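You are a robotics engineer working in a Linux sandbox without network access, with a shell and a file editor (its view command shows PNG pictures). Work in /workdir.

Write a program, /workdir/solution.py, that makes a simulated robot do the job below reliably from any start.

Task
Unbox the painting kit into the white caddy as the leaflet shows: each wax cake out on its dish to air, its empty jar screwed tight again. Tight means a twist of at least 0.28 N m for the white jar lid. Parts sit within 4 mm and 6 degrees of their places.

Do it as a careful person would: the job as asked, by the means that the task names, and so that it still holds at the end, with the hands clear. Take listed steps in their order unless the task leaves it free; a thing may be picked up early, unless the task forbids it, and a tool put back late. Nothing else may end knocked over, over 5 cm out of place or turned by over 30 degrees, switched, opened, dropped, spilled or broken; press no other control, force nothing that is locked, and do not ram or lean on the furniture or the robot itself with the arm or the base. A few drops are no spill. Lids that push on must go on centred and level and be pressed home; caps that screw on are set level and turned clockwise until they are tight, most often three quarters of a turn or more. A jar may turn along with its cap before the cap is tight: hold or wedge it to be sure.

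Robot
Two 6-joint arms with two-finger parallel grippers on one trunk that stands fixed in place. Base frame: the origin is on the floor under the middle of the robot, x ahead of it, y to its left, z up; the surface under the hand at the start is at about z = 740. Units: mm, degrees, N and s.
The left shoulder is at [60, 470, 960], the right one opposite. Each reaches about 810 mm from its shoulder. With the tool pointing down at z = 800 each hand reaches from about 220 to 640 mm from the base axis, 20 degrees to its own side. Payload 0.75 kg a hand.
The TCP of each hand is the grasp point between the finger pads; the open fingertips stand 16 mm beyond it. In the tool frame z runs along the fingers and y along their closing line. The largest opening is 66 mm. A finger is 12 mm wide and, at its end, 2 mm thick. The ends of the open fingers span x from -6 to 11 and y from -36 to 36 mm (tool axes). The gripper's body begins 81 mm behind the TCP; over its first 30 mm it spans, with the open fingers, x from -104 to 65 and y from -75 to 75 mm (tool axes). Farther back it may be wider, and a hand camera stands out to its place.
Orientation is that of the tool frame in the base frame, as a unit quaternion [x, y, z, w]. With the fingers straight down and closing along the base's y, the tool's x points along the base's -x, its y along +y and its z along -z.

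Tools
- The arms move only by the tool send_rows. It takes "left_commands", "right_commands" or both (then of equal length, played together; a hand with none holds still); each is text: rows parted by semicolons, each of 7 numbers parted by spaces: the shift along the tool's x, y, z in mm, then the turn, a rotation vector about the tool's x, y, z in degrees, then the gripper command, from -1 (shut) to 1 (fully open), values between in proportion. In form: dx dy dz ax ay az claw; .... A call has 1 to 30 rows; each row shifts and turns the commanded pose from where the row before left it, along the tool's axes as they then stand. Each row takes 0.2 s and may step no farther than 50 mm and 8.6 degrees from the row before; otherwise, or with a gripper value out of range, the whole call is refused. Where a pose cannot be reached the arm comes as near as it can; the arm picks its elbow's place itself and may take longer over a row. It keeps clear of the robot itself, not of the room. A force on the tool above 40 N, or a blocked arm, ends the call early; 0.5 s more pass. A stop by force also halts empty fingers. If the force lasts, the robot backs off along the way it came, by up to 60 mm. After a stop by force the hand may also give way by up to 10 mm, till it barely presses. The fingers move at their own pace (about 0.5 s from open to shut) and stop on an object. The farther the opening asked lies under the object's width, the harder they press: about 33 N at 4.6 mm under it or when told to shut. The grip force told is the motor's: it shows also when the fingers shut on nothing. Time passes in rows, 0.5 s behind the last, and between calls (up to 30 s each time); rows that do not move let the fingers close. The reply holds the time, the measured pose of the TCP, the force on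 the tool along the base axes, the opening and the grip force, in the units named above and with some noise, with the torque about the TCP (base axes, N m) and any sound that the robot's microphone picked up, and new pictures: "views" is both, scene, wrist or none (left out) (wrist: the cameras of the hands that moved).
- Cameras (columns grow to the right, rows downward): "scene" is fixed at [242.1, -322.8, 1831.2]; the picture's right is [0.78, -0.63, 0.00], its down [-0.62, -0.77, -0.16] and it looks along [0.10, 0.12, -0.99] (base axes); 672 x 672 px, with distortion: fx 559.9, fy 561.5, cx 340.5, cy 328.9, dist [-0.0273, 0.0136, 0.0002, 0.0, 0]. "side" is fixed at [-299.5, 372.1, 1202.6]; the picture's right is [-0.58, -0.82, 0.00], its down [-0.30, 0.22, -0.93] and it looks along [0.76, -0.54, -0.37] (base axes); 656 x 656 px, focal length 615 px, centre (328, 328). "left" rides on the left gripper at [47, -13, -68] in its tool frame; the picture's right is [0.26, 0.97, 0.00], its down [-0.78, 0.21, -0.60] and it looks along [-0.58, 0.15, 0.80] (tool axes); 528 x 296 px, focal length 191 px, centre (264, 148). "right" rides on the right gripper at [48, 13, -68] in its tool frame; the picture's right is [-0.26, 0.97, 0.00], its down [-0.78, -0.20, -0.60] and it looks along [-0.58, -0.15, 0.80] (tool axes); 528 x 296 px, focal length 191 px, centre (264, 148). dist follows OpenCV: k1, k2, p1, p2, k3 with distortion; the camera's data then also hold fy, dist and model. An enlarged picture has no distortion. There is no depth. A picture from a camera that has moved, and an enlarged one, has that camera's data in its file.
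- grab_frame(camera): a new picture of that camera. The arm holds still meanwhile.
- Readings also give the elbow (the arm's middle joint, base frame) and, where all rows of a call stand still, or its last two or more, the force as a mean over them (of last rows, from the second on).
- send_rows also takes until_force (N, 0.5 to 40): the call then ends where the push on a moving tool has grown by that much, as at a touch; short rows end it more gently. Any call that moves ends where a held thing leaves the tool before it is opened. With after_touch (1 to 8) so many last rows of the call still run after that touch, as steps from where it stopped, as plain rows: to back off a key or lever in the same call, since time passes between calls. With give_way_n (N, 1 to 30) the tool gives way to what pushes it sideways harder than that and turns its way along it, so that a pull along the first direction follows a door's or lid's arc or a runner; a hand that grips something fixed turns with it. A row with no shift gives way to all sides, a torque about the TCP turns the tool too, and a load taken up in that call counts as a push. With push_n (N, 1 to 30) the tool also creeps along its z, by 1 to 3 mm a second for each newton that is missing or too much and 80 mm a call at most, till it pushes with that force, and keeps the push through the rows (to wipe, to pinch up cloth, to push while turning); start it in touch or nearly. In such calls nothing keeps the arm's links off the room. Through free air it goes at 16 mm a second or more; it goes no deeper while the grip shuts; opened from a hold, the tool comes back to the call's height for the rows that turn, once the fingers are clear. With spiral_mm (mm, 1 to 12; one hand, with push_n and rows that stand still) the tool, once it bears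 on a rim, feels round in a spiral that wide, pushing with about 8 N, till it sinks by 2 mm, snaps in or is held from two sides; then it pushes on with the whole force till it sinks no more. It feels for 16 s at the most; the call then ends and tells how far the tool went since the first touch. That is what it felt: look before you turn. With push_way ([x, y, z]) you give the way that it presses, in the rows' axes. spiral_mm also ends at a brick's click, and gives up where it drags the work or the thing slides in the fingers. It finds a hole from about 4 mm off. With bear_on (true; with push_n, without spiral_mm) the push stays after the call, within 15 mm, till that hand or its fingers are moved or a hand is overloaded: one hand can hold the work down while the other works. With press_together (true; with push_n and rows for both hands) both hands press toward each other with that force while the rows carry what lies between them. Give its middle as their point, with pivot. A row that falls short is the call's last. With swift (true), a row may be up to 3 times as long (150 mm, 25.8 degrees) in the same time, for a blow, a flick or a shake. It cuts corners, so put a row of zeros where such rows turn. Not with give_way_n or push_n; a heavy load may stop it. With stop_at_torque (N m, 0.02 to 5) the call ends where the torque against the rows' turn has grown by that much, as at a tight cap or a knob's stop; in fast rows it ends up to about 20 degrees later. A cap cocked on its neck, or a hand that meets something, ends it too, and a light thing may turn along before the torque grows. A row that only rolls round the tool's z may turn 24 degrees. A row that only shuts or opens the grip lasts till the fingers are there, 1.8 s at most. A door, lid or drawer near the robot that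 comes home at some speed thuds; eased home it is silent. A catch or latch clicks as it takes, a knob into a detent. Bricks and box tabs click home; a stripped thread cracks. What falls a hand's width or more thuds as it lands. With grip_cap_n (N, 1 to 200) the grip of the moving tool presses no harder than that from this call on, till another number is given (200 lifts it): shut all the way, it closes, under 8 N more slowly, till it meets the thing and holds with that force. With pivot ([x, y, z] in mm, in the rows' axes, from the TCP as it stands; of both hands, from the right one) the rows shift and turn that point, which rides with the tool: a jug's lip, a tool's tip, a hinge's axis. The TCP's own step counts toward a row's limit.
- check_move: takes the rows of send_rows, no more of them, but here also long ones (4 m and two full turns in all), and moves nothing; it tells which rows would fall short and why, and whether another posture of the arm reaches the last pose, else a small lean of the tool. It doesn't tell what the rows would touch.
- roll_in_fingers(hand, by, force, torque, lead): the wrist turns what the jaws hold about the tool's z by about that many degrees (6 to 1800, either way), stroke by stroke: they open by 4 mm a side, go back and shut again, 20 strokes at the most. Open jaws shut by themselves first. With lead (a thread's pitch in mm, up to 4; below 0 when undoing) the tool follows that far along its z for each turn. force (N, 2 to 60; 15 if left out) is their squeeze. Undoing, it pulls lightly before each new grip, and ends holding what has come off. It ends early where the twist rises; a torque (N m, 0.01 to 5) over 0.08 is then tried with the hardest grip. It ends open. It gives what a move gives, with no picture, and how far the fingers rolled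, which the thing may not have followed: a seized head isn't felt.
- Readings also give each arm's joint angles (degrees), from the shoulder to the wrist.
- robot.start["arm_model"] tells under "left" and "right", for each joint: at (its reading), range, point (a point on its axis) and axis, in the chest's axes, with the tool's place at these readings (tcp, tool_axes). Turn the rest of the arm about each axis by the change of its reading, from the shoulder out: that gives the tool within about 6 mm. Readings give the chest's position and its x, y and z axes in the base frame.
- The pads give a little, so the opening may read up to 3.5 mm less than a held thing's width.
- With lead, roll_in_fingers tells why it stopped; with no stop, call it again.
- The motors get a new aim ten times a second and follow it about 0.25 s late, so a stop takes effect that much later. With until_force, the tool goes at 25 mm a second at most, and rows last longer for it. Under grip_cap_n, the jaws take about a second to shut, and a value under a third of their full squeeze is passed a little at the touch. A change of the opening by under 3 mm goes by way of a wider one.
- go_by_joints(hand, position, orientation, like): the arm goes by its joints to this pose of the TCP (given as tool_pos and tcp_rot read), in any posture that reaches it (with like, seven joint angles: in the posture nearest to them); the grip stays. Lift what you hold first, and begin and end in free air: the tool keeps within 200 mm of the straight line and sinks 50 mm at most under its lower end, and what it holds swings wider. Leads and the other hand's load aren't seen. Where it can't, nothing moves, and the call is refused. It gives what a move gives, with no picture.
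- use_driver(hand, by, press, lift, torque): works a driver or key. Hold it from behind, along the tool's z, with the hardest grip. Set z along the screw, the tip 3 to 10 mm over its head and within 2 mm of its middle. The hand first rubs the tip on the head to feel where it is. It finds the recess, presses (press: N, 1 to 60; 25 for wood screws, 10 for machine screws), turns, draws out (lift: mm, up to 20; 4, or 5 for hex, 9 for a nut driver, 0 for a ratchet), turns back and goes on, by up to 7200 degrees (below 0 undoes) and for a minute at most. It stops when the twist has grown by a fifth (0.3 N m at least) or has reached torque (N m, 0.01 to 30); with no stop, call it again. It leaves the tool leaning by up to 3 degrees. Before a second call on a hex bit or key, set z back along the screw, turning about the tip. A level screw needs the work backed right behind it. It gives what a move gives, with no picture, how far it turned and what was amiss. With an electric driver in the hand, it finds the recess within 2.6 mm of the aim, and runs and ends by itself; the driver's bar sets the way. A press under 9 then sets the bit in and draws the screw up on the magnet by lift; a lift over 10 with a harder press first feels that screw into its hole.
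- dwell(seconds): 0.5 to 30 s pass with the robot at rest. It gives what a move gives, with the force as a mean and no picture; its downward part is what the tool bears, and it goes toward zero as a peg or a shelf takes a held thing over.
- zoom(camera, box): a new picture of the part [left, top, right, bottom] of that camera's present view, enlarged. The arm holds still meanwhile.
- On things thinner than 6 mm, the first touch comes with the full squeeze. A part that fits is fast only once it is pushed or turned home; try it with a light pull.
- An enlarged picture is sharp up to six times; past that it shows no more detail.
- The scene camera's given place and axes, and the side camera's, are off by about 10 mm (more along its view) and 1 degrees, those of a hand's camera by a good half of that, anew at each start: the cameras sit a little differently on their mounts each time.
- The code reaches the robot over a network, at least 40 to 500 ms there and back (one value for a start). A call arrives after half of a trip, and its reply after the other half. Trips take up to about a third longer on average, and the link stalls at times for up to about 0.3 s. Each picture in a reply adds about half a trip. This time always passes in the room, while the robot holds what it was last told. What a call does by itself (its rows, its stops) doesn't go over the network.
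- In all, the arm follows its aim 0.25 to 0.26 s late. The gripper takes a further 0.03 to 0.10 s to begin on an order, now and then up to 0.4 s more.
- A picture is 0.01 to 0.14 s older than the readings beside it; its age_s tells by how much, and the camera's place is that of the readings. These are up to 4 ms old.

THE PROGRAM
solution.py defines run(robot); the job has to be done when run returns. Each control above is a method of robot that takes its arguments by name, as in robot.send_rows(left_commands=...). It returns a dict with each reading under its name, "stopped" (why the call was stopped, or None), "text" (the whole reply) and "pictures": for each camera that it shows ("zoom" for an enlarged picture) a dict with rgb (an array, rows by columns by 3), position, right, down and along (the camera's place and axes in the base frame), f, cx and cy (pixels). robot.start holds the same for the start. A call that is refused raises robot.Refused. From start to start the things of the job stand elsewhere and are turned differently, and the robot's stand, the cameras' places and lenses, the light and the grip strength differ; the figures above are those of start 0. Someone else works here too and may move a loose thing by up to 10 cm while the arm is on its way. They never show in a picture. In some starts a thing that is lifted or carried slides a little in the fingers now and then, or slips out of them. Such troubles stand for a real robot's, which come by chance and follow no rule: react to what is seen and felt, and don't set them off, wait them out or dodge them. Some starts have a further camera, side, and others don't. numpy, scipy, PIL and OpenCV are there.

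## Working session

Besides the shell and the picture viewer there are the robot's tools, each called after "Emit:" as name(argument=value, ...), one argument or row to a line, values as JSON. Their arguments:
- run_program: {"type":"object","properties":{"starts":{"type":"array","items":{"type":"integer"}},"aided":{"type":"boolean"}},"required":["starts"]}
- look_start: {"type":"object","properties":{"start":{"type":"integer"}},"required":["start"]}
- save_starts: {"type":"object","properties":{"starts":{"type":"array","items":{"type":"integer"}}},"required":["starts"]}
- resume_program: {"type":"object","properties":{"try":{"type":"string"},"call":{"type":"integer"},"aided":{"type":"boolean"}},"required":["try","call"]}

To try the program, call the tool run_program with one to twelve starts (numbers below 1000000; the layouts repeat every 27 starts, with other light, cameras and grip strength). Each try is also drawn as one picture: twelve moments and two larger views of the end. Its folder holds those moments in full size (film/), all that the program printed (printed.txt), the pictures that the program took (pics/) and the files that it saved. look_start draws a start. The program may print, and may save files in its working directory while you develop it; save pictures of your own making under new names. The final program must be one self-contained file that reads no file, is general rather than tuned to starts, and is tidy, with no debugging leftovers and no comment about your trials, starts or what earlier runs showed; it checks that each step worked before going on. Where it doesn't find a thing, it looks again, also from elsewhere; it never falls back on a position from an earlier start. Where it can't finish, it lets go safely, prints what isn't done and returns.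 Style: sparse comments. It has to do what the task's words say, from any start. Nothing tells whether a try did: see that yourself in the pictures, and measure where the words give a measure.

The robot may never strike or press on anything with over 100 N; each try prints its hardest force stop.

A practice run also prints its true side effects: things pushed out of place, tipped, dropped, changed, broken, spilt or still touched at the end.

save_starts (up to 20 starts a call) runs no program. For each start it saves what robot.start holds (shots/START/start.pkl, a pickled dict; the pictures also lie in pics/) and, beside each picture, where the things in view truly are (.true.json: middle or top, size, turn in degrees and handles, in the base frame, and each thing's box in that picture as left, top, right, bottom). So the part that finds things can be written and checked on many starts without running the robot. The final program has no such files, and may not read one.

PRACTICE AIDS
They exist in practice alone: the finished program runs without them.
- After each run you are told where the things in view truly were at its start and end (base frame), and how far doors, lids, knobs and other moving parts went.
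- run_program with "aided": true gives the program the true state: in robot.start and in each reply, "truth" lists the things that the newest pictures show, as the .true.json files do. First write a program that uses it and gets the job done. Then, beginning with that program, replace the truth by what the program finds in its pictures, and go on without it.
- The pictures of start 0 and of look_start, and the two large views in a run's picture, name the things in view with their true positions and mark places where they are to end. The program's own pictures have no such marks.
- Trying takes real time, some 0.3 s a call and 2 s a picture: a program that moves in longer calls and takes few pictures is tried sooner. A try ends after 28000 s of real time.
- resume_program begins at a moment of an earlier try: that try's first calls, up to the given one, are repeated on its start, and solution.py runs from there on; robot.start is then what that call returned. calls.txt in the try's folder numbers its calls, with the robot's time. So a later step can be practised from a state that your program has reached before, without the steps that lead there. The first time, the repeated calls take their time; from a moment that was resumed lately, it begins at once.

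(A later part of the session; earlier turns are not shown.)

```bash
cd /workdir && cat src/c_model.py src/d_kin.py
```

```text
# ---------------------------------------------------------------- the caddy, the board and the cartons
# The work frame starts under the caddy's middle, with x toward its tall rail and the base frame's heights.

TABLE, BOARD, FLOOR, RIM, DECK, RAIL, RACK = 740.0, 749.0, 753.0, 769.0, 765.0, 801.0, 771.0
COLOUR_SIDE = {"pink": 1.0, "blue": -1.0}
DISH = {c: vec(-61, 36 * s, DECK) for c, s in COLOUR_SIDE.items()}
TUBE_HOLE = {c: vec(65, 105 * s, RAIL) for c, s in COLOUR_SIDE.items()}
PEN_HOLE = {c: vec(65, 52 * s, RAIL) for c, s in COLOUR_SIDE.items()}
WELLS = [vec(-61, 105 * s, DECK) for s in (1, -1)]
BEDS = [vec(-1, 62 * s, DECK) for s in (1, -1)]
SLOT = vec(65, 0, RAIL)
CARTON_HALF, BOARD_HALF = (138.0, 108.0), (160.0, 400.0)
RINGS = [(c, place[c], r) for c in COLOUR_SIDE for place, r in ((DISH, 17.0), (TUBE_HOLE, 13.4), (PEN_HOLE, 6.9))]


def sides(half):
    return (X, Y, half[0], half[1]), (-X, Y, half[0], half[1]), (Y, X, half[1], half[0]), (-Y, X, half[1], half[0])


def caddy_edges():
    parts = [rectangle(SLOT, 3.25, 5.75, BLACK, WHITE, 1.5), rectangle(vec(67.5, 0, RAIL), 22.5, 135, WHITE, None, 6)]
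    for colour, centre, r in RINGS:
        count = int(2 * r) + 16
        parts += [circle(centre + 0.3 * Z, r + 4.3, RING[colour], WHITE, count),
                  circle(centre + 0.3 * Z, r + 0.9, WHITE, RING[colour], count, FINE)]
    for s, well, bed in zip((1, -1), WELLS, BEDS):
        parts += [circle(well, 19.85, SHADE, WHITE, 36), rectangle(bed, 25.2, 45.2, SHADE, WHITE, 5),
                  segment((-90, 135 * s, DECK), (45, 135 * s, DECK), s * Y, WHITE, None, 22)]
    return join(parts + [segment((-90, -135, DECK), (-90, 135, DECK), -X, WHITE, None, 44)])


def carton_edges(eye):
    parts = []
    for out, along, reach, half in sides(CARTON_HALF):
        for face, inset, foot, colour in ((out, 0.0, (0.0, 750.6), WOOD), (-out, 3.1, (4.8, FLOOR), CREAM)):
            p = out * (reach - inset - 1.4 * (face @ out)) + Z * (RIM - 1.3)
            k = unit(np.cross(along, eye - p))
            p = p + 1.4 * k * np.sign(k @ face)
            low = out * (reach - foot[0]) + Z * foot[1]
            if (eye - low) @ face > 0:
                p = low
            parts.append(segment(p - along * (half - 14), p + along * (half - 14), face, PURPLE, colour, 22))
    return join(parts)


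def board_edges(eye):
    parts = []
    for out, along, reach, half in sides(BOARD_HALF):
        p = out * reach + Z * (BOARD - 0.9)
        e = segment(p - along * half, p + along * half, out, WOOD, GREEN, int(half / 8))
        parts.append(e if (eye - p) @ out < 0 else e[:0])
    return join(parts)


CADDY_EDGES = caddy_edges()
CARTON_SOLIDS = open_box(*CARTON_HALF, 3, BOARD, FLOOR, RIM)
RACK_SOLIDS = sum((box((x, x + 7), (-77, 77), (FLOOR, RACK)) for x in (-67, 8)), Solids())
RACK_SOLIDS += sum((box((x, x + 7), (y - 2.5, y + 2.5), (RACK, 778)) for x in (-67, 8) for y in (-66, -44, 44, 66)), Solids())
RACK_TOP = box((-67, 15), (-77, 77), (FLOOR, RACK))
FIXTURES = {
    "caddy": (Pose(), lambda eye: CADDY_EDGES, box((-90, 90), (-135, 135), (BOARD, DECK)) + box((45, 90), (-135, 135), (BOARD, RAIL))),
    "board": (Pose((-25, 0, 0)), board_edges, box((-160, 160), (-400, 400), (TABLE, BOARD)) + box((-235, 900), (-900, 900), (600, TABLE))),
    "left carton": (Pose((-25, 282, 0)), carton_edges, CARTON_SOLIDS),
    "right carton": (Pose((-25, -282, 0)), carton_edges, CARTON_SOLIDS + RACK_SOLIDS)}


class Site:
    """Where the fixtures stand in the work frame."""

    def __init__(self):
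        self.poses = {name: entry[0] for name, entry in FIXTURES.items()}
        self.clutter = Solids()

    def solids(self):
        return sum((FIXTURES[name][2].moved(pose) for name, pose in self.poses.items()), Solids())

    def edges(self, view, names=FIXTURES, margin=-40):
        """The fixtures' edges that the view should show."""
        eye = view.pose.p
        e = join([FIXTURES[n][1](self.poses[n].inv()(eye)).moved(self.poses[n]) for n in names])
        e = e[view.inside(view.project(e.p), margin) & ((e.p - eye) @ view.pose.R[:, 2] > 25)]
        e = e[(e.tag != FINE) | (view.f / np.linalg.norm(e.p - eye, axis=1) > 2.2)]
        return e[~(self.solids() + self.clutter).hides(e.p, eye, 1.4)]

    def marks(self):
        """Points on the coloured rings and on the cartons' walls, by colour."""
        marks = {c: self.poses["caddy"](np.vstack([circle(p, r + 2.6, WHITE, None, 16).p for k, p, r in RINGS if k == c]))
                 for c in COLOUR_SIDE}
        wall = rectangle(Z * 762, 136, 106, WHITE, None, 16).p
        return dict(marks, purple=np.vstack([self.poses[side + " carton"](wall) for side in SIDE]))

    def fit_camera(self, view, spread, reaches=(6, 4, 2.5, 2), start=np.zeros(6)):
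        """Fits a nudge of the view's pose to the fixtures."""
        base = view.pose
        view.pose = base.nudged(start)
        e, view.pose = self.edges(view), base
        if len(e) < 10:
            return None
        return fit_edges(lambda x: [(view, e, base.nudged(x), True)], start, spread, reaches, np.zeros(6))

    def search_camera(self, view, spread, turn):
        """As fit_camera, for a view whose pose may be off by several degrees."""
        maps = {k: np.sqrt(cv2.GaussianBlur(m.astype(np.float32), (0, 0), 0.014 * view.f)) for k, m in mark_maps(view.img).items()}
        grid = np.linspace(-turn, turn, 2 * int(turn / 1.6) + 3)
        turns = np.stack(np.meshgrid(grid, grid, grid), -1).reshape(-1, 3)
        Rs = Rotation.from_rotvec(np.radians(turns)).as_matrix() @ view.pose.R
        score = np.zeros(len(turns))
        for name, points in self.marks().items():
            d = (points - view.pose.p) @ Rs
            uv = d[..., :2] / np.maximum(d[..., 2:], 1e-3) * view.f + view.c
            score += (view.sample(uv, maps[name]) * view.inside(uv)).sum(1)
        fits = []
        for _ in range(6):
            best = turns[score.argmax()]
            score[np.linalg.norm(turns - best, axis=1) < 3] = -1
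            fits.append(self.fit_camera(view, spread, (10, 9, 7, 5, 4, 3, 2, 2), np.r_[0, 0, 0, best]))
        return max((f for f in fits if f), key=lambda f: f.count, default=None)

    def colour_gain(self, views):
        """The factors that give the cartons' floors their known colour."""
        grid = np.mgrid[-115:116:10, -85:86:10, FLOOR:FLOOR + 1].reshape(3, -1).T
        points = np.vstack([self.poses[side + " carton"](grid) for side in SIDE])
        seen = np.vstack([v.sample(v.project(points))[v.open_at(v.project(points))] for v in views])
        seen = seen[seen.sum(1) > np.percentile(seen.sum(1), 45)] if len(seen) > 40 else CREAM[None]
        return CREAM / np.median(seen, 0)


def log_colours(img, blur, floor):
    level = cv2.GaussianBlur(img, (0, 0), blur)
    level += floor
    return np.log(level, out=level)


def chroma(img):
    level = log_colours(img, 0.7, 12)
    return level[..., 0] - level[..., 1], level[..., 2] - level[..., 1], level.mean(2)


def mark_maps(img):
    red, blue, light = chroma(img)
    red, blue = red - np.median(red) + 0.05, blue - np.median(blue) - 0.08
    return {"pink": np.clip((np.minimum(red - 0.12, blue + 0.02)) / 0.1, 0, 1) * (light > 4.6) * (blue < red),
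            "blue": np.clip((blue - red - 0.3) / 0.2, 0, 1) * (blue > 0.1),
            "purple": np.clip(np.minimum(blue - 0.05, red - 0.08) / 0.1, 0, 1) * (light < 4.8)}


def find_layout(view, cell=4.0):
    """A rough pose of the work frame in the base frame from an overhead view, and how well it matches."""
    def features(img):
        red, blue, light = chroma(img.astype(np.float32))
        return np.dstack([2 * red, blue, 0.25 * np.maximum(light, np.median(light) - 0.3)])

    x, y = np.mgrid[-210:161:cell, -424:425:cell]
    pattern = np.tile(GREEN, x.shape + (1,))
    pattern[(np.abs(x + 25) < BOARD_HALF[0]) & (np.abs(y) < BOARD_HALF[1])] = WOOD
    pattern[(np.abs(x) < 90) & (np.abs(y) < 135)] = WHITE
    for rim, colour in ((1, PURPLE), (-6, CREAM)):
        pattern[(np.abs(x + 25) < CARTON_HALF[0] + rim) & (np.abs(np.abs(y) - 282) < CARTON_HALF[1] + rim)] = colour
    pattern, best = features(pattern), (-1, None)
    grid = np.mgrid[-460:461:cell, -800:801:cell, 0:1].transpose(1, 2, 3, 0)[:, :, 0]
    for turn in np.arange(-45, 46, 1.5):
        frame = planar(470, 0, turn)
        match = cv2.matchTemplate(features(view.sample(view.project(frame(grid) + Z * 760))), pattern, cv2.TM_CCOEFF_NORMED)
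        _, score, _, (j, i) = cv2.minMaxLoc(match)
        if score > best[0]:
            best = score, frame * Pose(grid[i, j] - (x[0, 0], y[0, 0], 0))
    return best[::-1]


# ---------------------------------------------------------------- kinematics and the hand's shape

UPPER, ELBOW_BEND, FORE, HAND = 305.94, 11.25, 300.0, 200.0
# The shoulder is kept from leaning far back, where the upper arm could meet a wall.
Q_LOW, Q_HIGH = vec(-175, -28, 2, -175, -105, -175), vec(175, 70, 178, 175, 126, 175)
TIP, PAD_X = 16.0, 3.3
MASSES = (0.8, 0.7, 0.7)


def about_y(deg):
    c, s = np.cos(np.radians(deg)), np.sin(np.radians(deg))
    return np.array([[c, 0, s], [0, 1, 0], [-s, 0, c]])


def about_z(deg):
    c, s = np.cos(np.radians(deg)), np.sin(np.radians(deg))
    return np.array([[c, -s, 0], [s, c, 0], [0, 0, 1]])


def shoulder(side):
    return vec(60, 470 * side, 960)


def chain(side, q, stretch=(0.0, 0.0)):
    """Tool pose, elbow, wrist and the joints' axes at the six joint angles q."""
    waist = about_z(-side * q[0])
    elbow = shoulder(side) + waist @ about_y(q[1] + ELBOW_BEND)[:, 2] * (UPPER + stretch[0])
    fore = waist @ about_y(q[1] + q[2])
    wrist = elbow + fore[:, 2] * (FORE + stretch[1])
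    rolled = fore @ about_z(-side * q[3])
    R = rolled @ about_y(q[4]) @ about_z(-side * q[5])
    axes = np.array([-side * Z, waist[:, 1], waist[:, 1], -side * fore[:, 2], rolled[:, 1], -side * R[:, 2]])
    return Pose(wrist + R[:, 2] * HAND, R), elbow, wrist, axes


def jacobian(side, q):
    """Tool shift (mm) and turn (degrees) for each degree of each joint."""
    tool, elbow, wrist, axes = chain(side, q)
    levers = tool.p - np.array([shoulder(side)] * 2 + [elbow] + [wrist] * 3)
    return np.vstack([np.radians(np.cross(axes, levers)).T, axes.T])


def gravity_torques(side, q):
    tool, elbow, wrist, axes = chain(side, q)
    base = shoulder(side)
    weights = [(1, base + 0.7 * (elbow - base)), (2, elbow + 0.6 * (wrist - elbow)), (5, tool((-8, 0, -110)))]
    pivots = [base, base, elbow, wrist, wrist, wrist]
    return vec(*[sum(axes[j] @ np.cross(at - pivots[j], -Z) * m * 0.0098 for m, (last, at) in zip(MASSES, weights) if last >= j)
                 for j in range(6)])


def inverse(side, pose, near=None):
    """Joint angles for a tool pose, elbow up, or None; near picks the wrist's branch."""
    d = pose.p - pose.R[:, 2] * HAND - shoulder(side)
    length = norm(d)
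    if not 130 < length < UPPER + FORE - 0.3:
        return None
    q0 = -side * heading(d)
    lift = np.degrees(np.arccos((UPPER ** 2 + length ** 2 - FORE ** 2) / (2 * UPPER * length)))
    bend = np.degrees(np.arccos((length ** 2 - UPPER ** 2 - FORE ** 2) / (2 * UPPER * FORE)))
    q1, q2 = np.degrees(np.arccos(d[2] / length)) - lift - ELBOW_BEND, bend + ELBOW_BEND
    W = (about_z(-side * q0) @ about_y(q1 + q2)).T @ pose.R
    q4 = np.degrees(np.arccos(np.clip(W[2, 2], -1, 1)))
    q3, q5 = -side * np.degrees(np.arctan2(W[1, 2], W[0, 2])), -side * np.degrees(np.arctan2(W[2, 1], -W[2, 0]))
    q = vec(q0, q1, q2, q3, q4, q5)
    flipped = vec(q0, q1, q2, wrap(q3 + 180), -q4, wrap(q5 + 180))
    if near is None:
        return flipped if abs(q3) > 105 else q
    q = flipped if near[4] < 0 else q
    q[[3, 5]] = near[[3, 5]] + wrap(q[[3, 5]] - near[[3, 5]])
    return q


def finger_point(s, width, x, y, back):
    """A point of finger s, y out from its inner face and back from its tip, in the tool frame."""
    return vec(x, s * (width / 2 + y + 0.097 * back), TIP - back)


def finger_edges(width, eye, length=26.0):
    parts = []
    for s in (1, -1):
        near, far, outer = (finger_point(s, width, x, y, 0) for x, y in ((8.3, 0), (-1.65, 0), (8.3, 1.55)))
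        parts += [segment(outer, finger_point(s, width, 8.3 + 0.195 * length, 1.55 + 0.354 * length, length),
                          X + s * Y, BLACK, WHITE, 24), segment(near, outer, X + Z, BLACK, WHITE, 2)]
        if s * eye[1] < width / 2 - 3:
            parts += [segment(near, far, -s * Y, BLACK, WHITE, 8),
                      segment(far, finger_point(s, width, -1.65 - 0.355 * length, 0, length), -s * Y, BLACK, WHITE, 24)]
    return join(parts)


def finger_section(s, width, back):
    thick = np.interp(back, (0, 38, 55, 75), (1.6, 15.5, 30, 34))
    near, far = 8.3 + 0.2 * back + np.interp(back, (38, 55), (0, 3)), -1.7 - 0.355 * min(back, 50)
    inner = -0.097 * back * (back > 45)
    return np.array([finger_point(s, width, x, y, back) for x in (near, far) for y in (inner, thick)])


def finger_mask(view, tool, width, grow=3):
    mask = np.zeros(view.img.shape[:2], np.uint8)
    for s in (1, -1):
        for a, b in ((0, 38), (38, 55), (55, 68)):
            uv = view.project(tool(np.vstack([finger_section(s, width, a), finger_section(s, width, b)])))
            cv2.fillConvexPoly(mask, cv2.convexHull(np.clip(uv, -3000, 3000).round().astype(np.int32)), 1)
    return cv2.dilate(mask, np.ones((2 * grow + 1,) * 2, np.uint8)).astype(np.float32)
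```

```bash
cd /workdir && cat src/e_arm.py src/f_overhead.py
```

```text
# ---------------------------------------------------------------- one arm: where it truly is, and how to move it

BASE, OFFSET, GIVE, STRETCH, PAD, MOUNT, LOCAL = (slice(a, b) for a, b in zip((0, 6, 12, 18, 20, 23, 29), (6, 12, 18, 20, 23, 29, 35)))
LOCAL_SPREAD = vec(0.7, 0.7, 0.7, 0.2, 0.2, 0.3)
MODEL_SPREAD = np.r_[14, 14, 3, 0.3, 0.3, 1.2, 1, 1, 1, 3, 2, 2, 0.01, 0.15, 0.3, 0.6, 0.8, 0.01, 0.7, 0.7, 0.6, 0.6, 0.6,
                     7, 7, 7, 0.6, 0.6, 0.6, LOCAL_SPREAD]
OPEN = 66.0
LEARNING = vec(0.5, 0.5, 0.3, 0.4, 0.3, 0.4)
LEAST_MOVE = vec(0.03, 0.12, 0.1, 0.08, 0.06, 0.15)
REVERSAL = vec(1.5, 3.5, 2.5)
TOUCH, BLOCKED = 3.5, 22.0


class Arm:
    """The readings come from the motors; a Kalman filter fed by the hand's camera turns them into true poses."""

    def __init__(self, rig, name):
        self.rig, self.name, self.side = rig, name, SIDE[name]
        self.x, self.P = np.zeros(len(MODEL_SPREAD)), np.diag(MODEL_SPREAD ** 2)
        self.q, self.opening, self.cap = None, OPEN, None
        self.read(rig.robot.start)
        self.aim, self.way = self.q.copy(), np.zeros(6)
        self.lead = np.array([[-0.17, -1.8, -0.5, -0.15, -0.3, -0.15], [0.17, -0.4, -0.1, 0.15, 0.0, 0.15]])
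        self.mount = self.told.inv() * View(rig.robot.start["pictures"][name]).told
        self.known, self.adrift, self.gain = False, True, 1.0
        self.load, self.hold, self.held_width, self.origin = None, None, 0.0, None

    def read(self, reply):
        key = self.name + "_"
        if key + "tool_pos" not in reply:
            return
        self.told = Pose(reply[key + "tool_pos"], Rotation.from_quat(reply[key + "tcp_rot"]).as_matrix())
        self.width, self.force = reply[key + "gripper_width"], np.array(reply[key + "ft_force"])
        self.torque = np.array(reply[key + "ft_torque"])
        q = np.delete(np.array(reply[key + "joint angles"], float), 2)
        J = jacobian(self.side, q)
        q = q + np.linalg.solve(J.T @ J + 0.5 * np.eye(6), J.T @ self.told.minus(chain(self.side, q)[0]))
        if self.q is not None:
            keep = np.exp(-norm(J @ (q - self.q) * vec(1, 1, 1, 3, 3, 3)) / 150 - 0.002)
            self.x[LOCAL] *= keep
            self.P[LOCAL] *= keep
            self.P[:, LOCAL] *= keep
            self.P[LOCAL, LOCAL] += np.diag(LOCAL_SPREAD ** 2) * (1 - keep ** 2)
        self.q = q

    def true_pose(self, q, x=None):
        x = self.x if x is None else x
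        tool = chain(self.side, q + x[OFFSET] + x[GIVE] * gravity_torques(self.side, q), x[STRETCH])[0] * Pose(x[PAD])
        pivot = Pose(shoulder(self.side))
        return (self.rig.from_base * pivot.nudged(x[BASE]) * pivot.inv() * tool).nudged(x[LOCAL])

    def camera_pose(self, x=None):
        x = self.x if x is None else x
        return self.true_pose(self.q, x) * self.mount.nudged(x[MOUNT])

    @property
    def pose(self):
        return self.true_pose(self.q)

    def joints_for(self, pose, near=None, exact=True):
        """Joint readings at which the tool truly has this pose, or None."""
        pivot = Pose(shoulder(self.side))
        to_arm = (self.rig.from_base * pivot.nudged(self.x[BASE]) * pivot.inv()).inv()
        q = inverse(self.side, to_arm * pose * Pose(-self.x[PAD]), None if near is None else near + self.x[OFFSET])
        if q is None:
            return None
        q = q - self.x[OFFSET]
        for _ in range(2 * exact):
            J = jacobian(self.side, q + self.x[OFFSET])
            miss = pose.minus(self.true_pose(q))
            q = q + np.linalg.solve(J.T @ J + 0.002 * np.eye(6), J.T @ np.r_[to_arm.R @ miss[:3], to_arm.R @ miss[3:]])
        return q

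    # -- seeing

    def picture(self, box=None):
        if box is None:
            pic = self.rig.call("grab_frame", camera=self.name)["pictures"][self.name]
        else:
            pic = self.rig.call("zoom", camera=self.name, box=[int(round(b)) for b in box])["pictures"]["zoom"]
        return self.place_view(View(pic, self.gain))

    def place_view(self, view):
        view.pose, view.tool, view.shade, view.caddy = self.camera_pose(), self.pose, 1.0, self.rig.site.poses["caddy"]
        view.hidden = finger_mask(view, view.tool, self.width)
        return view

    def camera_slopes(self):
        now = self.camera_pose()
        return np.stack([self.camera_pose(self.x + 0.01 * d).minus(now) / 0.01 for d in np.eye(len(self.x))], 1)

    def absorb(self, H, change, cov):
        """Updates the filter, given the change and the remaining covariance of the quantity H x."""
        before = H @ self.P @ H.T
        gain = self.P @ H.T @ np.linalg.inv(before)
        self.x = self.x + gain @ change
        self.P = self.P - gain @ (before - cov) @ gain.T
        return gain

    def fix(self, view):
        """Corrects the hand's pose by the fixed things in a fresh view; tells whether that worked."""
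        H = self.camera_slopes()
        spread = H @ self.P @ H.T
        site, fit = self.rig.site, None
        if self.known:
            doubt = np.sqrt(np.trace(spread[3:, 3:])) / 57 + np.sqrt(np.trace(spread[:3, :3])) / 120
            first = float(np.clip(1.5 * doubt * view.f, 3, 12))
            fit = site.fit_camera(view, spread, (first, 0.6 * first + 0.8, 2.5, 2))
        if fit is None or fit.share < 0.55:
            wide = site.search_camera(view, spread + np.diag(vec(3, 3, 3, 1, 1, 1) ** 2), 3.0 if self.known else 10.0)
            if wide and wide.share > 0.6 and wide.count > 150:
                fit = site.fit_camera(view, spread, (2.5, 2), wide.x)
        good = fit is not None and fit.share >= 0.55 and fit.count >= (25 if self.known else 150)
        if good:
            seen = view.pose.nudged(fit.x)
            gain = self.absorb(H, fit.x, fit.cov)
            self.x = self.x + gain @ seen.minus(self.camera_pose())
            self.known = True
        self.place_view(view)
        return good

    def look(self, box=None):
        view = self.picture(box)
        view.fixed = self.fix(view)
        return view

    def learn_mount(self, views):
        """Finds the camera's place on the hand from the fingertips; views are (view, opening)."""
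        mount = self.mount
        grid = np.arange(-19.5, 19.6, 1.5)
        shifts = np.stack(np.meshgrid(grid, grid, grid), -1).reshape(-1, 3)
        score = np.zeros(len(shifts))
        for view, width in views:
            view.hidden[:] = 0
            e = finger_edges(width, np.zeros(3), 12)[::3]
            light = cv2.GaussianBlur(np.clip(view.img.mean(2), 45, 110), (0, 0), 2)
            n, uv = image_normals(view, e, mount)[2], view.project(e.p[None] - shifts[:, None], mount)
            score += (view.sample(uv + 5 * n, light) - view.sample(uv - 5 * n, light)).sum(1)
        x = np.r_[shifts[score.argmax()], 0, 0, 0]
        spread = self.P[MOUNT, MOUNT]
        for length, reaches in ((12, (12, 8, 6, 4)), (26, (6, 4, 3, 2, 2))):
            edges = [finger_edges(width, mount.p + x[:3], length) for _, width in views]
            fit = fit_edges(lambda x: [(v, e, mount.nudged(x), True) for (v, _), e in zip(views, edges)], x, spread, reaches,
                            self.x[MOUNT], noise=2.0)
            x = fit.x
        if fit.share > 0.55:
            self.absorb(np.eye(len(self.x))[MOUNT], x - self.x[MOUNT], fit.cov)
        return fit.share > 0.55

    # -- moving

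    def rows(self, aims):
        """Rows that take the commanded pose through these joint angles."""
        rows, before = [], chain(self.side, self.aim)[0]
        for aim in aims:
            after = chain(self.side, aim)[0]
            step = before.inv() * after
            rows.append(" ".join("%.4f" % v for v in (*step.p, *rotvec(step.R), self.opening / 33 - 1)))
            before, self.aim = after, aim
        return {self.name + "_commands": ";".join(rows)}

    def leads(self, q):
        """How far a command must run ahead of each joint to turn it backward or forward."""
        return self.lead * vec(1, max(gravity_torques(self.side, q)[1], 2.0) / 7.5, 1, 1, 1, 1)

    def aims_along(self, path):
        """Commands for a path of joint angles, and the way that each joint turns last."""
        aims, before, lead, way = [], self.q, self.aim - self.q, np.zeros(6)
        for q in path:
            moves = np.abs(q - before) > 0.9 * LEAST_MOVE
            way = np.where(moves, np.sign(q - before), way)
            low, high = self.leads(q)
            lead = np.where(way > 0, high, np.where(way < 0, low, np.clip(lead, 0.8 * low + 0.2 * high, 0.2 * low + 0.8 * high)))
            aim, last = np.clip(q + lead, Q_LOW + 0.5, Q_HIGH - 0.5), aims[-1] if aims else self.aim
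            step = chain(self.side, aim)[0].minus(chain(self.side, last)[0])
            count = int(max(norm(step[:3]) / 46, norm(step[3:]) / 8.0)) + 1
            aims += [last + (aim - last) * (k + 1) / count for k in range(count)]
            before = np.where(moves, q, before)
        return aims, way

    def learn_leads(self, goal, way):
        for j in np.flatnonzero(way):
            self.lead[int(way[j] > 0), j] += LEARNING[j] * np.clip(goal[j] - self.q[j], -0.8, 0.8)
        self.lead = np.clip(self.lead, -3.5, 1.5)
        middle = self.lead.mean(0)
        self.lead = np.array([np.minimum(self.lead[0], middle), np.maximum(self.lead[1], middle)])

    def jump(self, q):
        """Goes to joint angles in one call, if the robot finds a way; unlike rows, this sets the wrist's branch."""
        aim, self.way = np.clip(q + self.leads(q).mean(0), Q_LOW + 0.5, Q_HIGH - 0.5), np.zeros(6)
        pose = chain(self.side, aim)[0]
        try:
            reply = self.rig.call("go_by_joints", hand=self.name, position=pose.p.tolist(), like=np.insert(aim, 2, 0).tolist(),
                                  orientation=Rotation.from_matrix(pose.R).as_quat().tolist())
        except self.rig.robot.Refused:
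            return False
        self.aim = self.q.copy() if reply["stopped"] else aim
        return not reply["stopped"]

    def cross(self, q):
        """Goes to joint angles that lie beyond a straight wrist, where rows must not roll it."""
        return self.jump(q) or self.follow([np.where((0, 0, 0, 1, 0, 1), self.q, q), q])

    def anchor(self):
        """Sets the commanded pose to where the arm stands, after the robot has changed it by itself."""
        self.adrift = not self.jump(self.q)
        if self.adrift:
            self.aim = self.q.copy()

    def follow(self, path, free=True, **options):
        return self.rig.follow({self: path}, free, **options)

    def line(self, target, step=12.0, turn=4.0, start=None):
        """Joint angles along a straight line to a true pose."""
        q = self.q if start is None else start
        start = self.true_pose(q)
        gap = target.minus(start)
        path = []
        for share in eased(max(norm(gap[:3]) / step, norm(gap[3:]) / turn)):
            q = self.joints_for(start.toward(target, share), q)
            if q is None or (q < Q_LOW).any() or (q > Q_HIGH).any():
                raise Trouble("the %s arm cannot reach that far" % self.name)
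            path.append(q)
        return path

    def move(self, target, step=12.0, **options):
        return self.follow(self.line(target, step), **options)

    def slopes(self, point):
        now = self.pose * Pose(point)
        return np.stack([(self.true_pose(self.q + 0.01 * d) * Pose(point)).minus(now) / 0.01 for d in np.eye(6)], 1)

    def creep(self, point, step, spread):
        """One short row that nudges a point of the tool; the big joints are reversed only where that is worth their play."""
        weights = 1 / np.repeat(spread, (2, 1, 3))
        A, b = np.vstack([self.slopes(point) * weights[:, None], 0.3 * np.eye(6)]), np.r_[step * weights, np.zeros(6)]
        options = []
        for way in itertools.product((1, -1, 0), repeat=3):
            way = np.array(way)
            if (way != 0)[self.way[:3] != 0].all():
                fit = lsq_linear(A, b, (np.r_[np.where(way < 0, -9, -1e-6), -9, -9, -9], np.r_[np.where(way > 0, 9, 1e-6), 9, 9, 9]), "bvls")
                options.append((2 * fit.cost + REVERSAL @ (np.abs(way - self.way[:3]) / 2), len(options), fit.x, way))
        dq, way = min(options)[2:]
        way = np.r_[way, np.where(np.abs(dq[3:]) > 0.2, np.sign(dq[3:]), self.way[3:])]
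        low, high = self.leads(self.q)
        taut = self.q + (low + high) / 2 + 0.375 * way * (high - low)
        aim, self.way = np.where((way != self.way) & (way * (taut - self.aim) > 0), taut, self.aim) + dq, way
        return self.rig.send(self.rows([aim]))

    def check_free(self, stops):
        """Gives up the step if the hand bears on something, or if the count of stops has grown."""
        if self.rig.stops > stops or norm(self.force) > BLOCKED:
            raise Trouble("something is in the way of the %s hand" % self.name)

    def miss(self, target, point):
        return (target * Pose(point)).minus(self.pose * Pose(point))

    def settle(self, target, within=(0.6, 2.5, 1.0), point=(0, 0, 0), tries=6):
        """Trims the pose till a point of the tool is within tolerances sideways, in height and in angle."""
        stops = self.rig.stops
        for attempt in range(tries + 1):
            self.check_free(stops)
            miss = self.miss(target, point)
            error = max(norm(miss[:2]) / within[0], abs(miss[2]) / within[1], norm(miss[3:]) / within[2])
            if error < 1 or attempt == tries:
                return error
            if norm(miss[:3]) > 6:
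                self.move(target, 5)
            else:
                self.creep(point, 0.9 * miss, 0.6 * np.array(within))

    def ease_in(self, target, point, depth, play, slack):
        """Lowers a point of the tool to a target that lies so deep in a hollow; tells whether it got there, but for the slack.

        It goes in short steps and steers all the while, so that a part that bears lightly on the rim slides in.
        """
        before, waits, stalls, stops = NEVER, 0, 0, self.rig.stops
        for _ in range(45):
            miss, push = self.miss(target, point), self.force[2]
            left, inside = -miss[2], -miss[2] < depth - 2.5
            held, deep = push > TOUCH and before - left < 0.4, inside and depth > 10
            stalls = stalls + held if before - left < 1 else 0
            if left < 0.9 or (held and left < min(3.0, slack)):
                return True
            if stalls > (6 if inside else 3) or (held and push > (11 if deep else 7)):
                break
            drop = 1.0 if held else min(left, 7.0, NEVER if inside else max(2.0, left - depth - 3))
            if inside and not deep and push > TOUCH and norm(miss[:2]) > play:
                drop = 0.0
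            if depth - 0.5 < left < depth + 3.5 and norm(miss[:2]) > play and waits < 4:
                drop, waits = 0.2, waits + 1
            before = left
            if not self.creep(point, np.r_[np.clip(0.8 * miss[:2], -2.5, 2.5), -drop, 0.4 * miss[3:]], (0.4, 0.6 + drop / 8, 0.6)):
                self.check_free(stops)
                break
        return -self.miss(target, point)[2] < slack

    def feel_in(self, way):
        """Lets the robot feel round for a hollow that lies this way."""
        tool_way = (self.pose.R.T @ way).round(4).tolist()
        self.rig.call("send_rows", **self.rows([self.aim]), push_n=3, spiral_mm=4, push_way=tool_way)
        self.anchor()

    def grip(self, opening, force=None):
        options = {} if force in (None, self.cap) else {"grip_cap_n": force}
        self.opening, self.cap = float(np.clip(opening, 0, OPEN)), force or self.cap
        self.rig.send(self.rows([self.aim]), **options)


def eased(steps):
    """Shares of a way of so many steps that starts and ends gently."""
    count = int(np.ceil(steps))
    if count < 2:
        return [1.0]
    t = (np.arange(count + 2) + 1.0) / (count + 2)
    return 0.35 * t + 0.65 * (3 - 2 * t) * t * t


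class Rig:
    """The robot, its two arms, and the way from the base frame to the work frame."""

    def __init__(self, robot):
        self.robot, self.from_base, self.site, self.arms, self.stops = robot, Pose(), Site(), {}, 0
        self.arms = {name: Arm(self, name) for name in SIDE}

    def call(self, control, **arguments):
        reply = getattr(self.robot, control)(**arguments)
        self.stops += bool(reply.get("stopped"))
        for arm in self.arms.values():
            arm.read(reply)
        return reply

    def send(self, rows, **options):
        reply = self.call("send_rows", **rows, **options)
        if reply["stopped"] or "out of reach" in reply["text"]:
            for arm in self.arms.values():
                arm.anchor()
            return False
        return True

    def follow(self, paths, free=True, **options):
        """Moves arms through their paths of joint angles; tells whether they went all the way."""
        plans = {arm: arm.aims_along(path) for arm, path in paths.items()}
        count = max(len(aims) for aims, _ in plans.values())
        count += count > 6 and free
        for k in range(0, count, 30):
            rows = {}
            for arm, (aims, _) in plans.items():
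                rows.update(arm.rows((aims + aims[-1:] * count)[k:min(k + 30, count)]))
            if not self.send(rows, **options):
                return False
        for arm, (_, way) in plans.items():
            arm.way = np.where(way, way, arm.way)
            if free:
                arm.learn_leads(paths[arm][-1], way)
        return True


# ---------------------------------------------------------------- the camera over the table

FIELD = vec(330, 580)


class Overhead:
    def __init__(self, rig):
        self.rig, self.gain = rig, 1.0
        self.to_work = Pose()

    def picture(self, box=None):
        if box is None:
            view = View(self.rig.call("grab_frame", camera="scene")["pictures"]["scene"], self.gain)
        else:
            view = View(self.rig.call("zoom", camera="scene", box=[int(b) for b in box])["pictures"]["zoom"], self.gain)
        view.pose = self.to_work * view.told
        return view

    def close_up(self, point, reach):
        whole = self.picture()
        size = 2 * reach * whole.scale(point)
        corner = np.clip(whole.project(point) - size / 2, 0, whole.size - size)
        return self.picture(np.r_[corner, corner + size])

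    def locate(self):
        """Finds the work frame; tells whether that worked."""
        view = self.picture()
        view.pose = find_layout(view)[0].inv() * view.told
        fit = self.rig.site.fit_camera(view, vec(25, 25, 25, 1.5, 1.5, 1.5), (6, 5, 4, 3, 2, 2))
        if fit is None or fit.share < 0.5:
            return False
        view.pose = view.pose.nudged(fit.x)
        self.to_work = view.pose * view.told.inv()
        self.gain = self.rig.site.colour_gain([view])
        return True

    def base_frame(self):
        """The base frame's pose in the work frame, as far as this camera's data tell it."""
        told = View(self.rig.robot.start["pictures"]["scene"]).told.p
        turn = about_z(heading(self.to_work.R[:, 0]))
        return Pose((self.to_work(told) - turn @ told) * (1, 1, 0), turn)

    def mosaic(self, wide=False, tile=400.0, density=1.8):
        """One view straight down from the camera's place, sharp over the kit or, if wide, over the table round it too."""
        whole, (x, y) = self.picture(), (300, 550) if wide else (215, 470)
        grid = np.mgrid[-215:x:20j, -y:y:40j, DECK:DECK + 1].reshape(3, -1).T
        uv = whole.project(grid)
        uv = uv[whole.inside(uv)]
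        first, span = uv.min(0) - 4, np.ptp(uv, axis=0) + 8
        counts = np.ceil(span / (tile * whole.scale(grid.mean(0))))
        size = (span / counts).max() + 8
        tiles = []
        for cell in np.unique((uv - first) // (span / counts), axis=0):
            corner = np.clip(first + (cell + 0.5) * span / counts - size / 2, 0, whole.size - size)
            tiles.append(self.picture(np.r_[corner, corner + size]))
        return stitch(whole, tiles, density)

    def refine(self, view):
        """Trims the camera's pose by the caddy and the board."""
        site, base = self.rig.site, view.pose
        e = site.edges(view)
        fit = fit_edges(lambda x: [(view, e, base.nudged(x), True)], np.zeros(6), vec(15, 15, 15, 1, 1, 1), (5, 3, 2, 2))
        view.pose = base.nudged(fit.x)
        self.to_work = view.pose * base.inv() * self.to_work
        return fit


def intrinsics(view):
    return np.array([[view.f, 0, view.c[0]], [0, view.f, view.c[1]], [0, 0, 1]])


def stitch(whole, tiles, density):
    """Blends enlarged parts into the whole view, turned straight down."""
    eye, (rows, columns) = whole.pose.p, (2 * FIELD * density).astype(int).tolist()
    view = View({"rgb": np.zeros((rows, columns, 3), np.uint8), "position": eye, "right": -Y, "down": -X, "along": -Z,
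                 "f": (eye[2] - DECK) * density, "cx": (FIELD[1] - eye[1]) * density, "cy": (FIELD[0] - eye[0]) * density})

    def warp(img, part, onto, flags=cv2.INTER_LINEAR):
        H = intrinsics(part) @ part.pose.R.T @ onto.pose.R @ np.linalg.inv(intrinsics(onto))
        return cv2.warpPerspective(img, H, onto.size.astype(int).tolist(), flags=cv2.WARP_INVERSE_MAP | flags)

    total = np.full((rows, columns), 1e-9, np.float32)
    for part in [whole] + tiles:
        inner = np.pad(np.ones(part.size[::-1].astype(int) - 6, np.uint8), 3)
        weight = cv2.distanceTransform(inner, cv2.DIST_C, 3) ** 3 * np.float32(1e-8 if part is whole else 1)
        exposure = cv2.blur(warp(whole.img, whole, part) + 5, (151, 151)) / cv2.blur(part.img + 5, (151, 151))
        weight = warp(weight, part, view)
        for k in range(3):
            view.img[..., k] += warp(part.img[..., k] * exposure[..., k], part, view, cv2.INTER_CUBIC).clip(0) * weight
        total += weight
    view.img /= total[..., None]
    view.hidden = (total < 1e-7).astype(np.float32)
    return view
```

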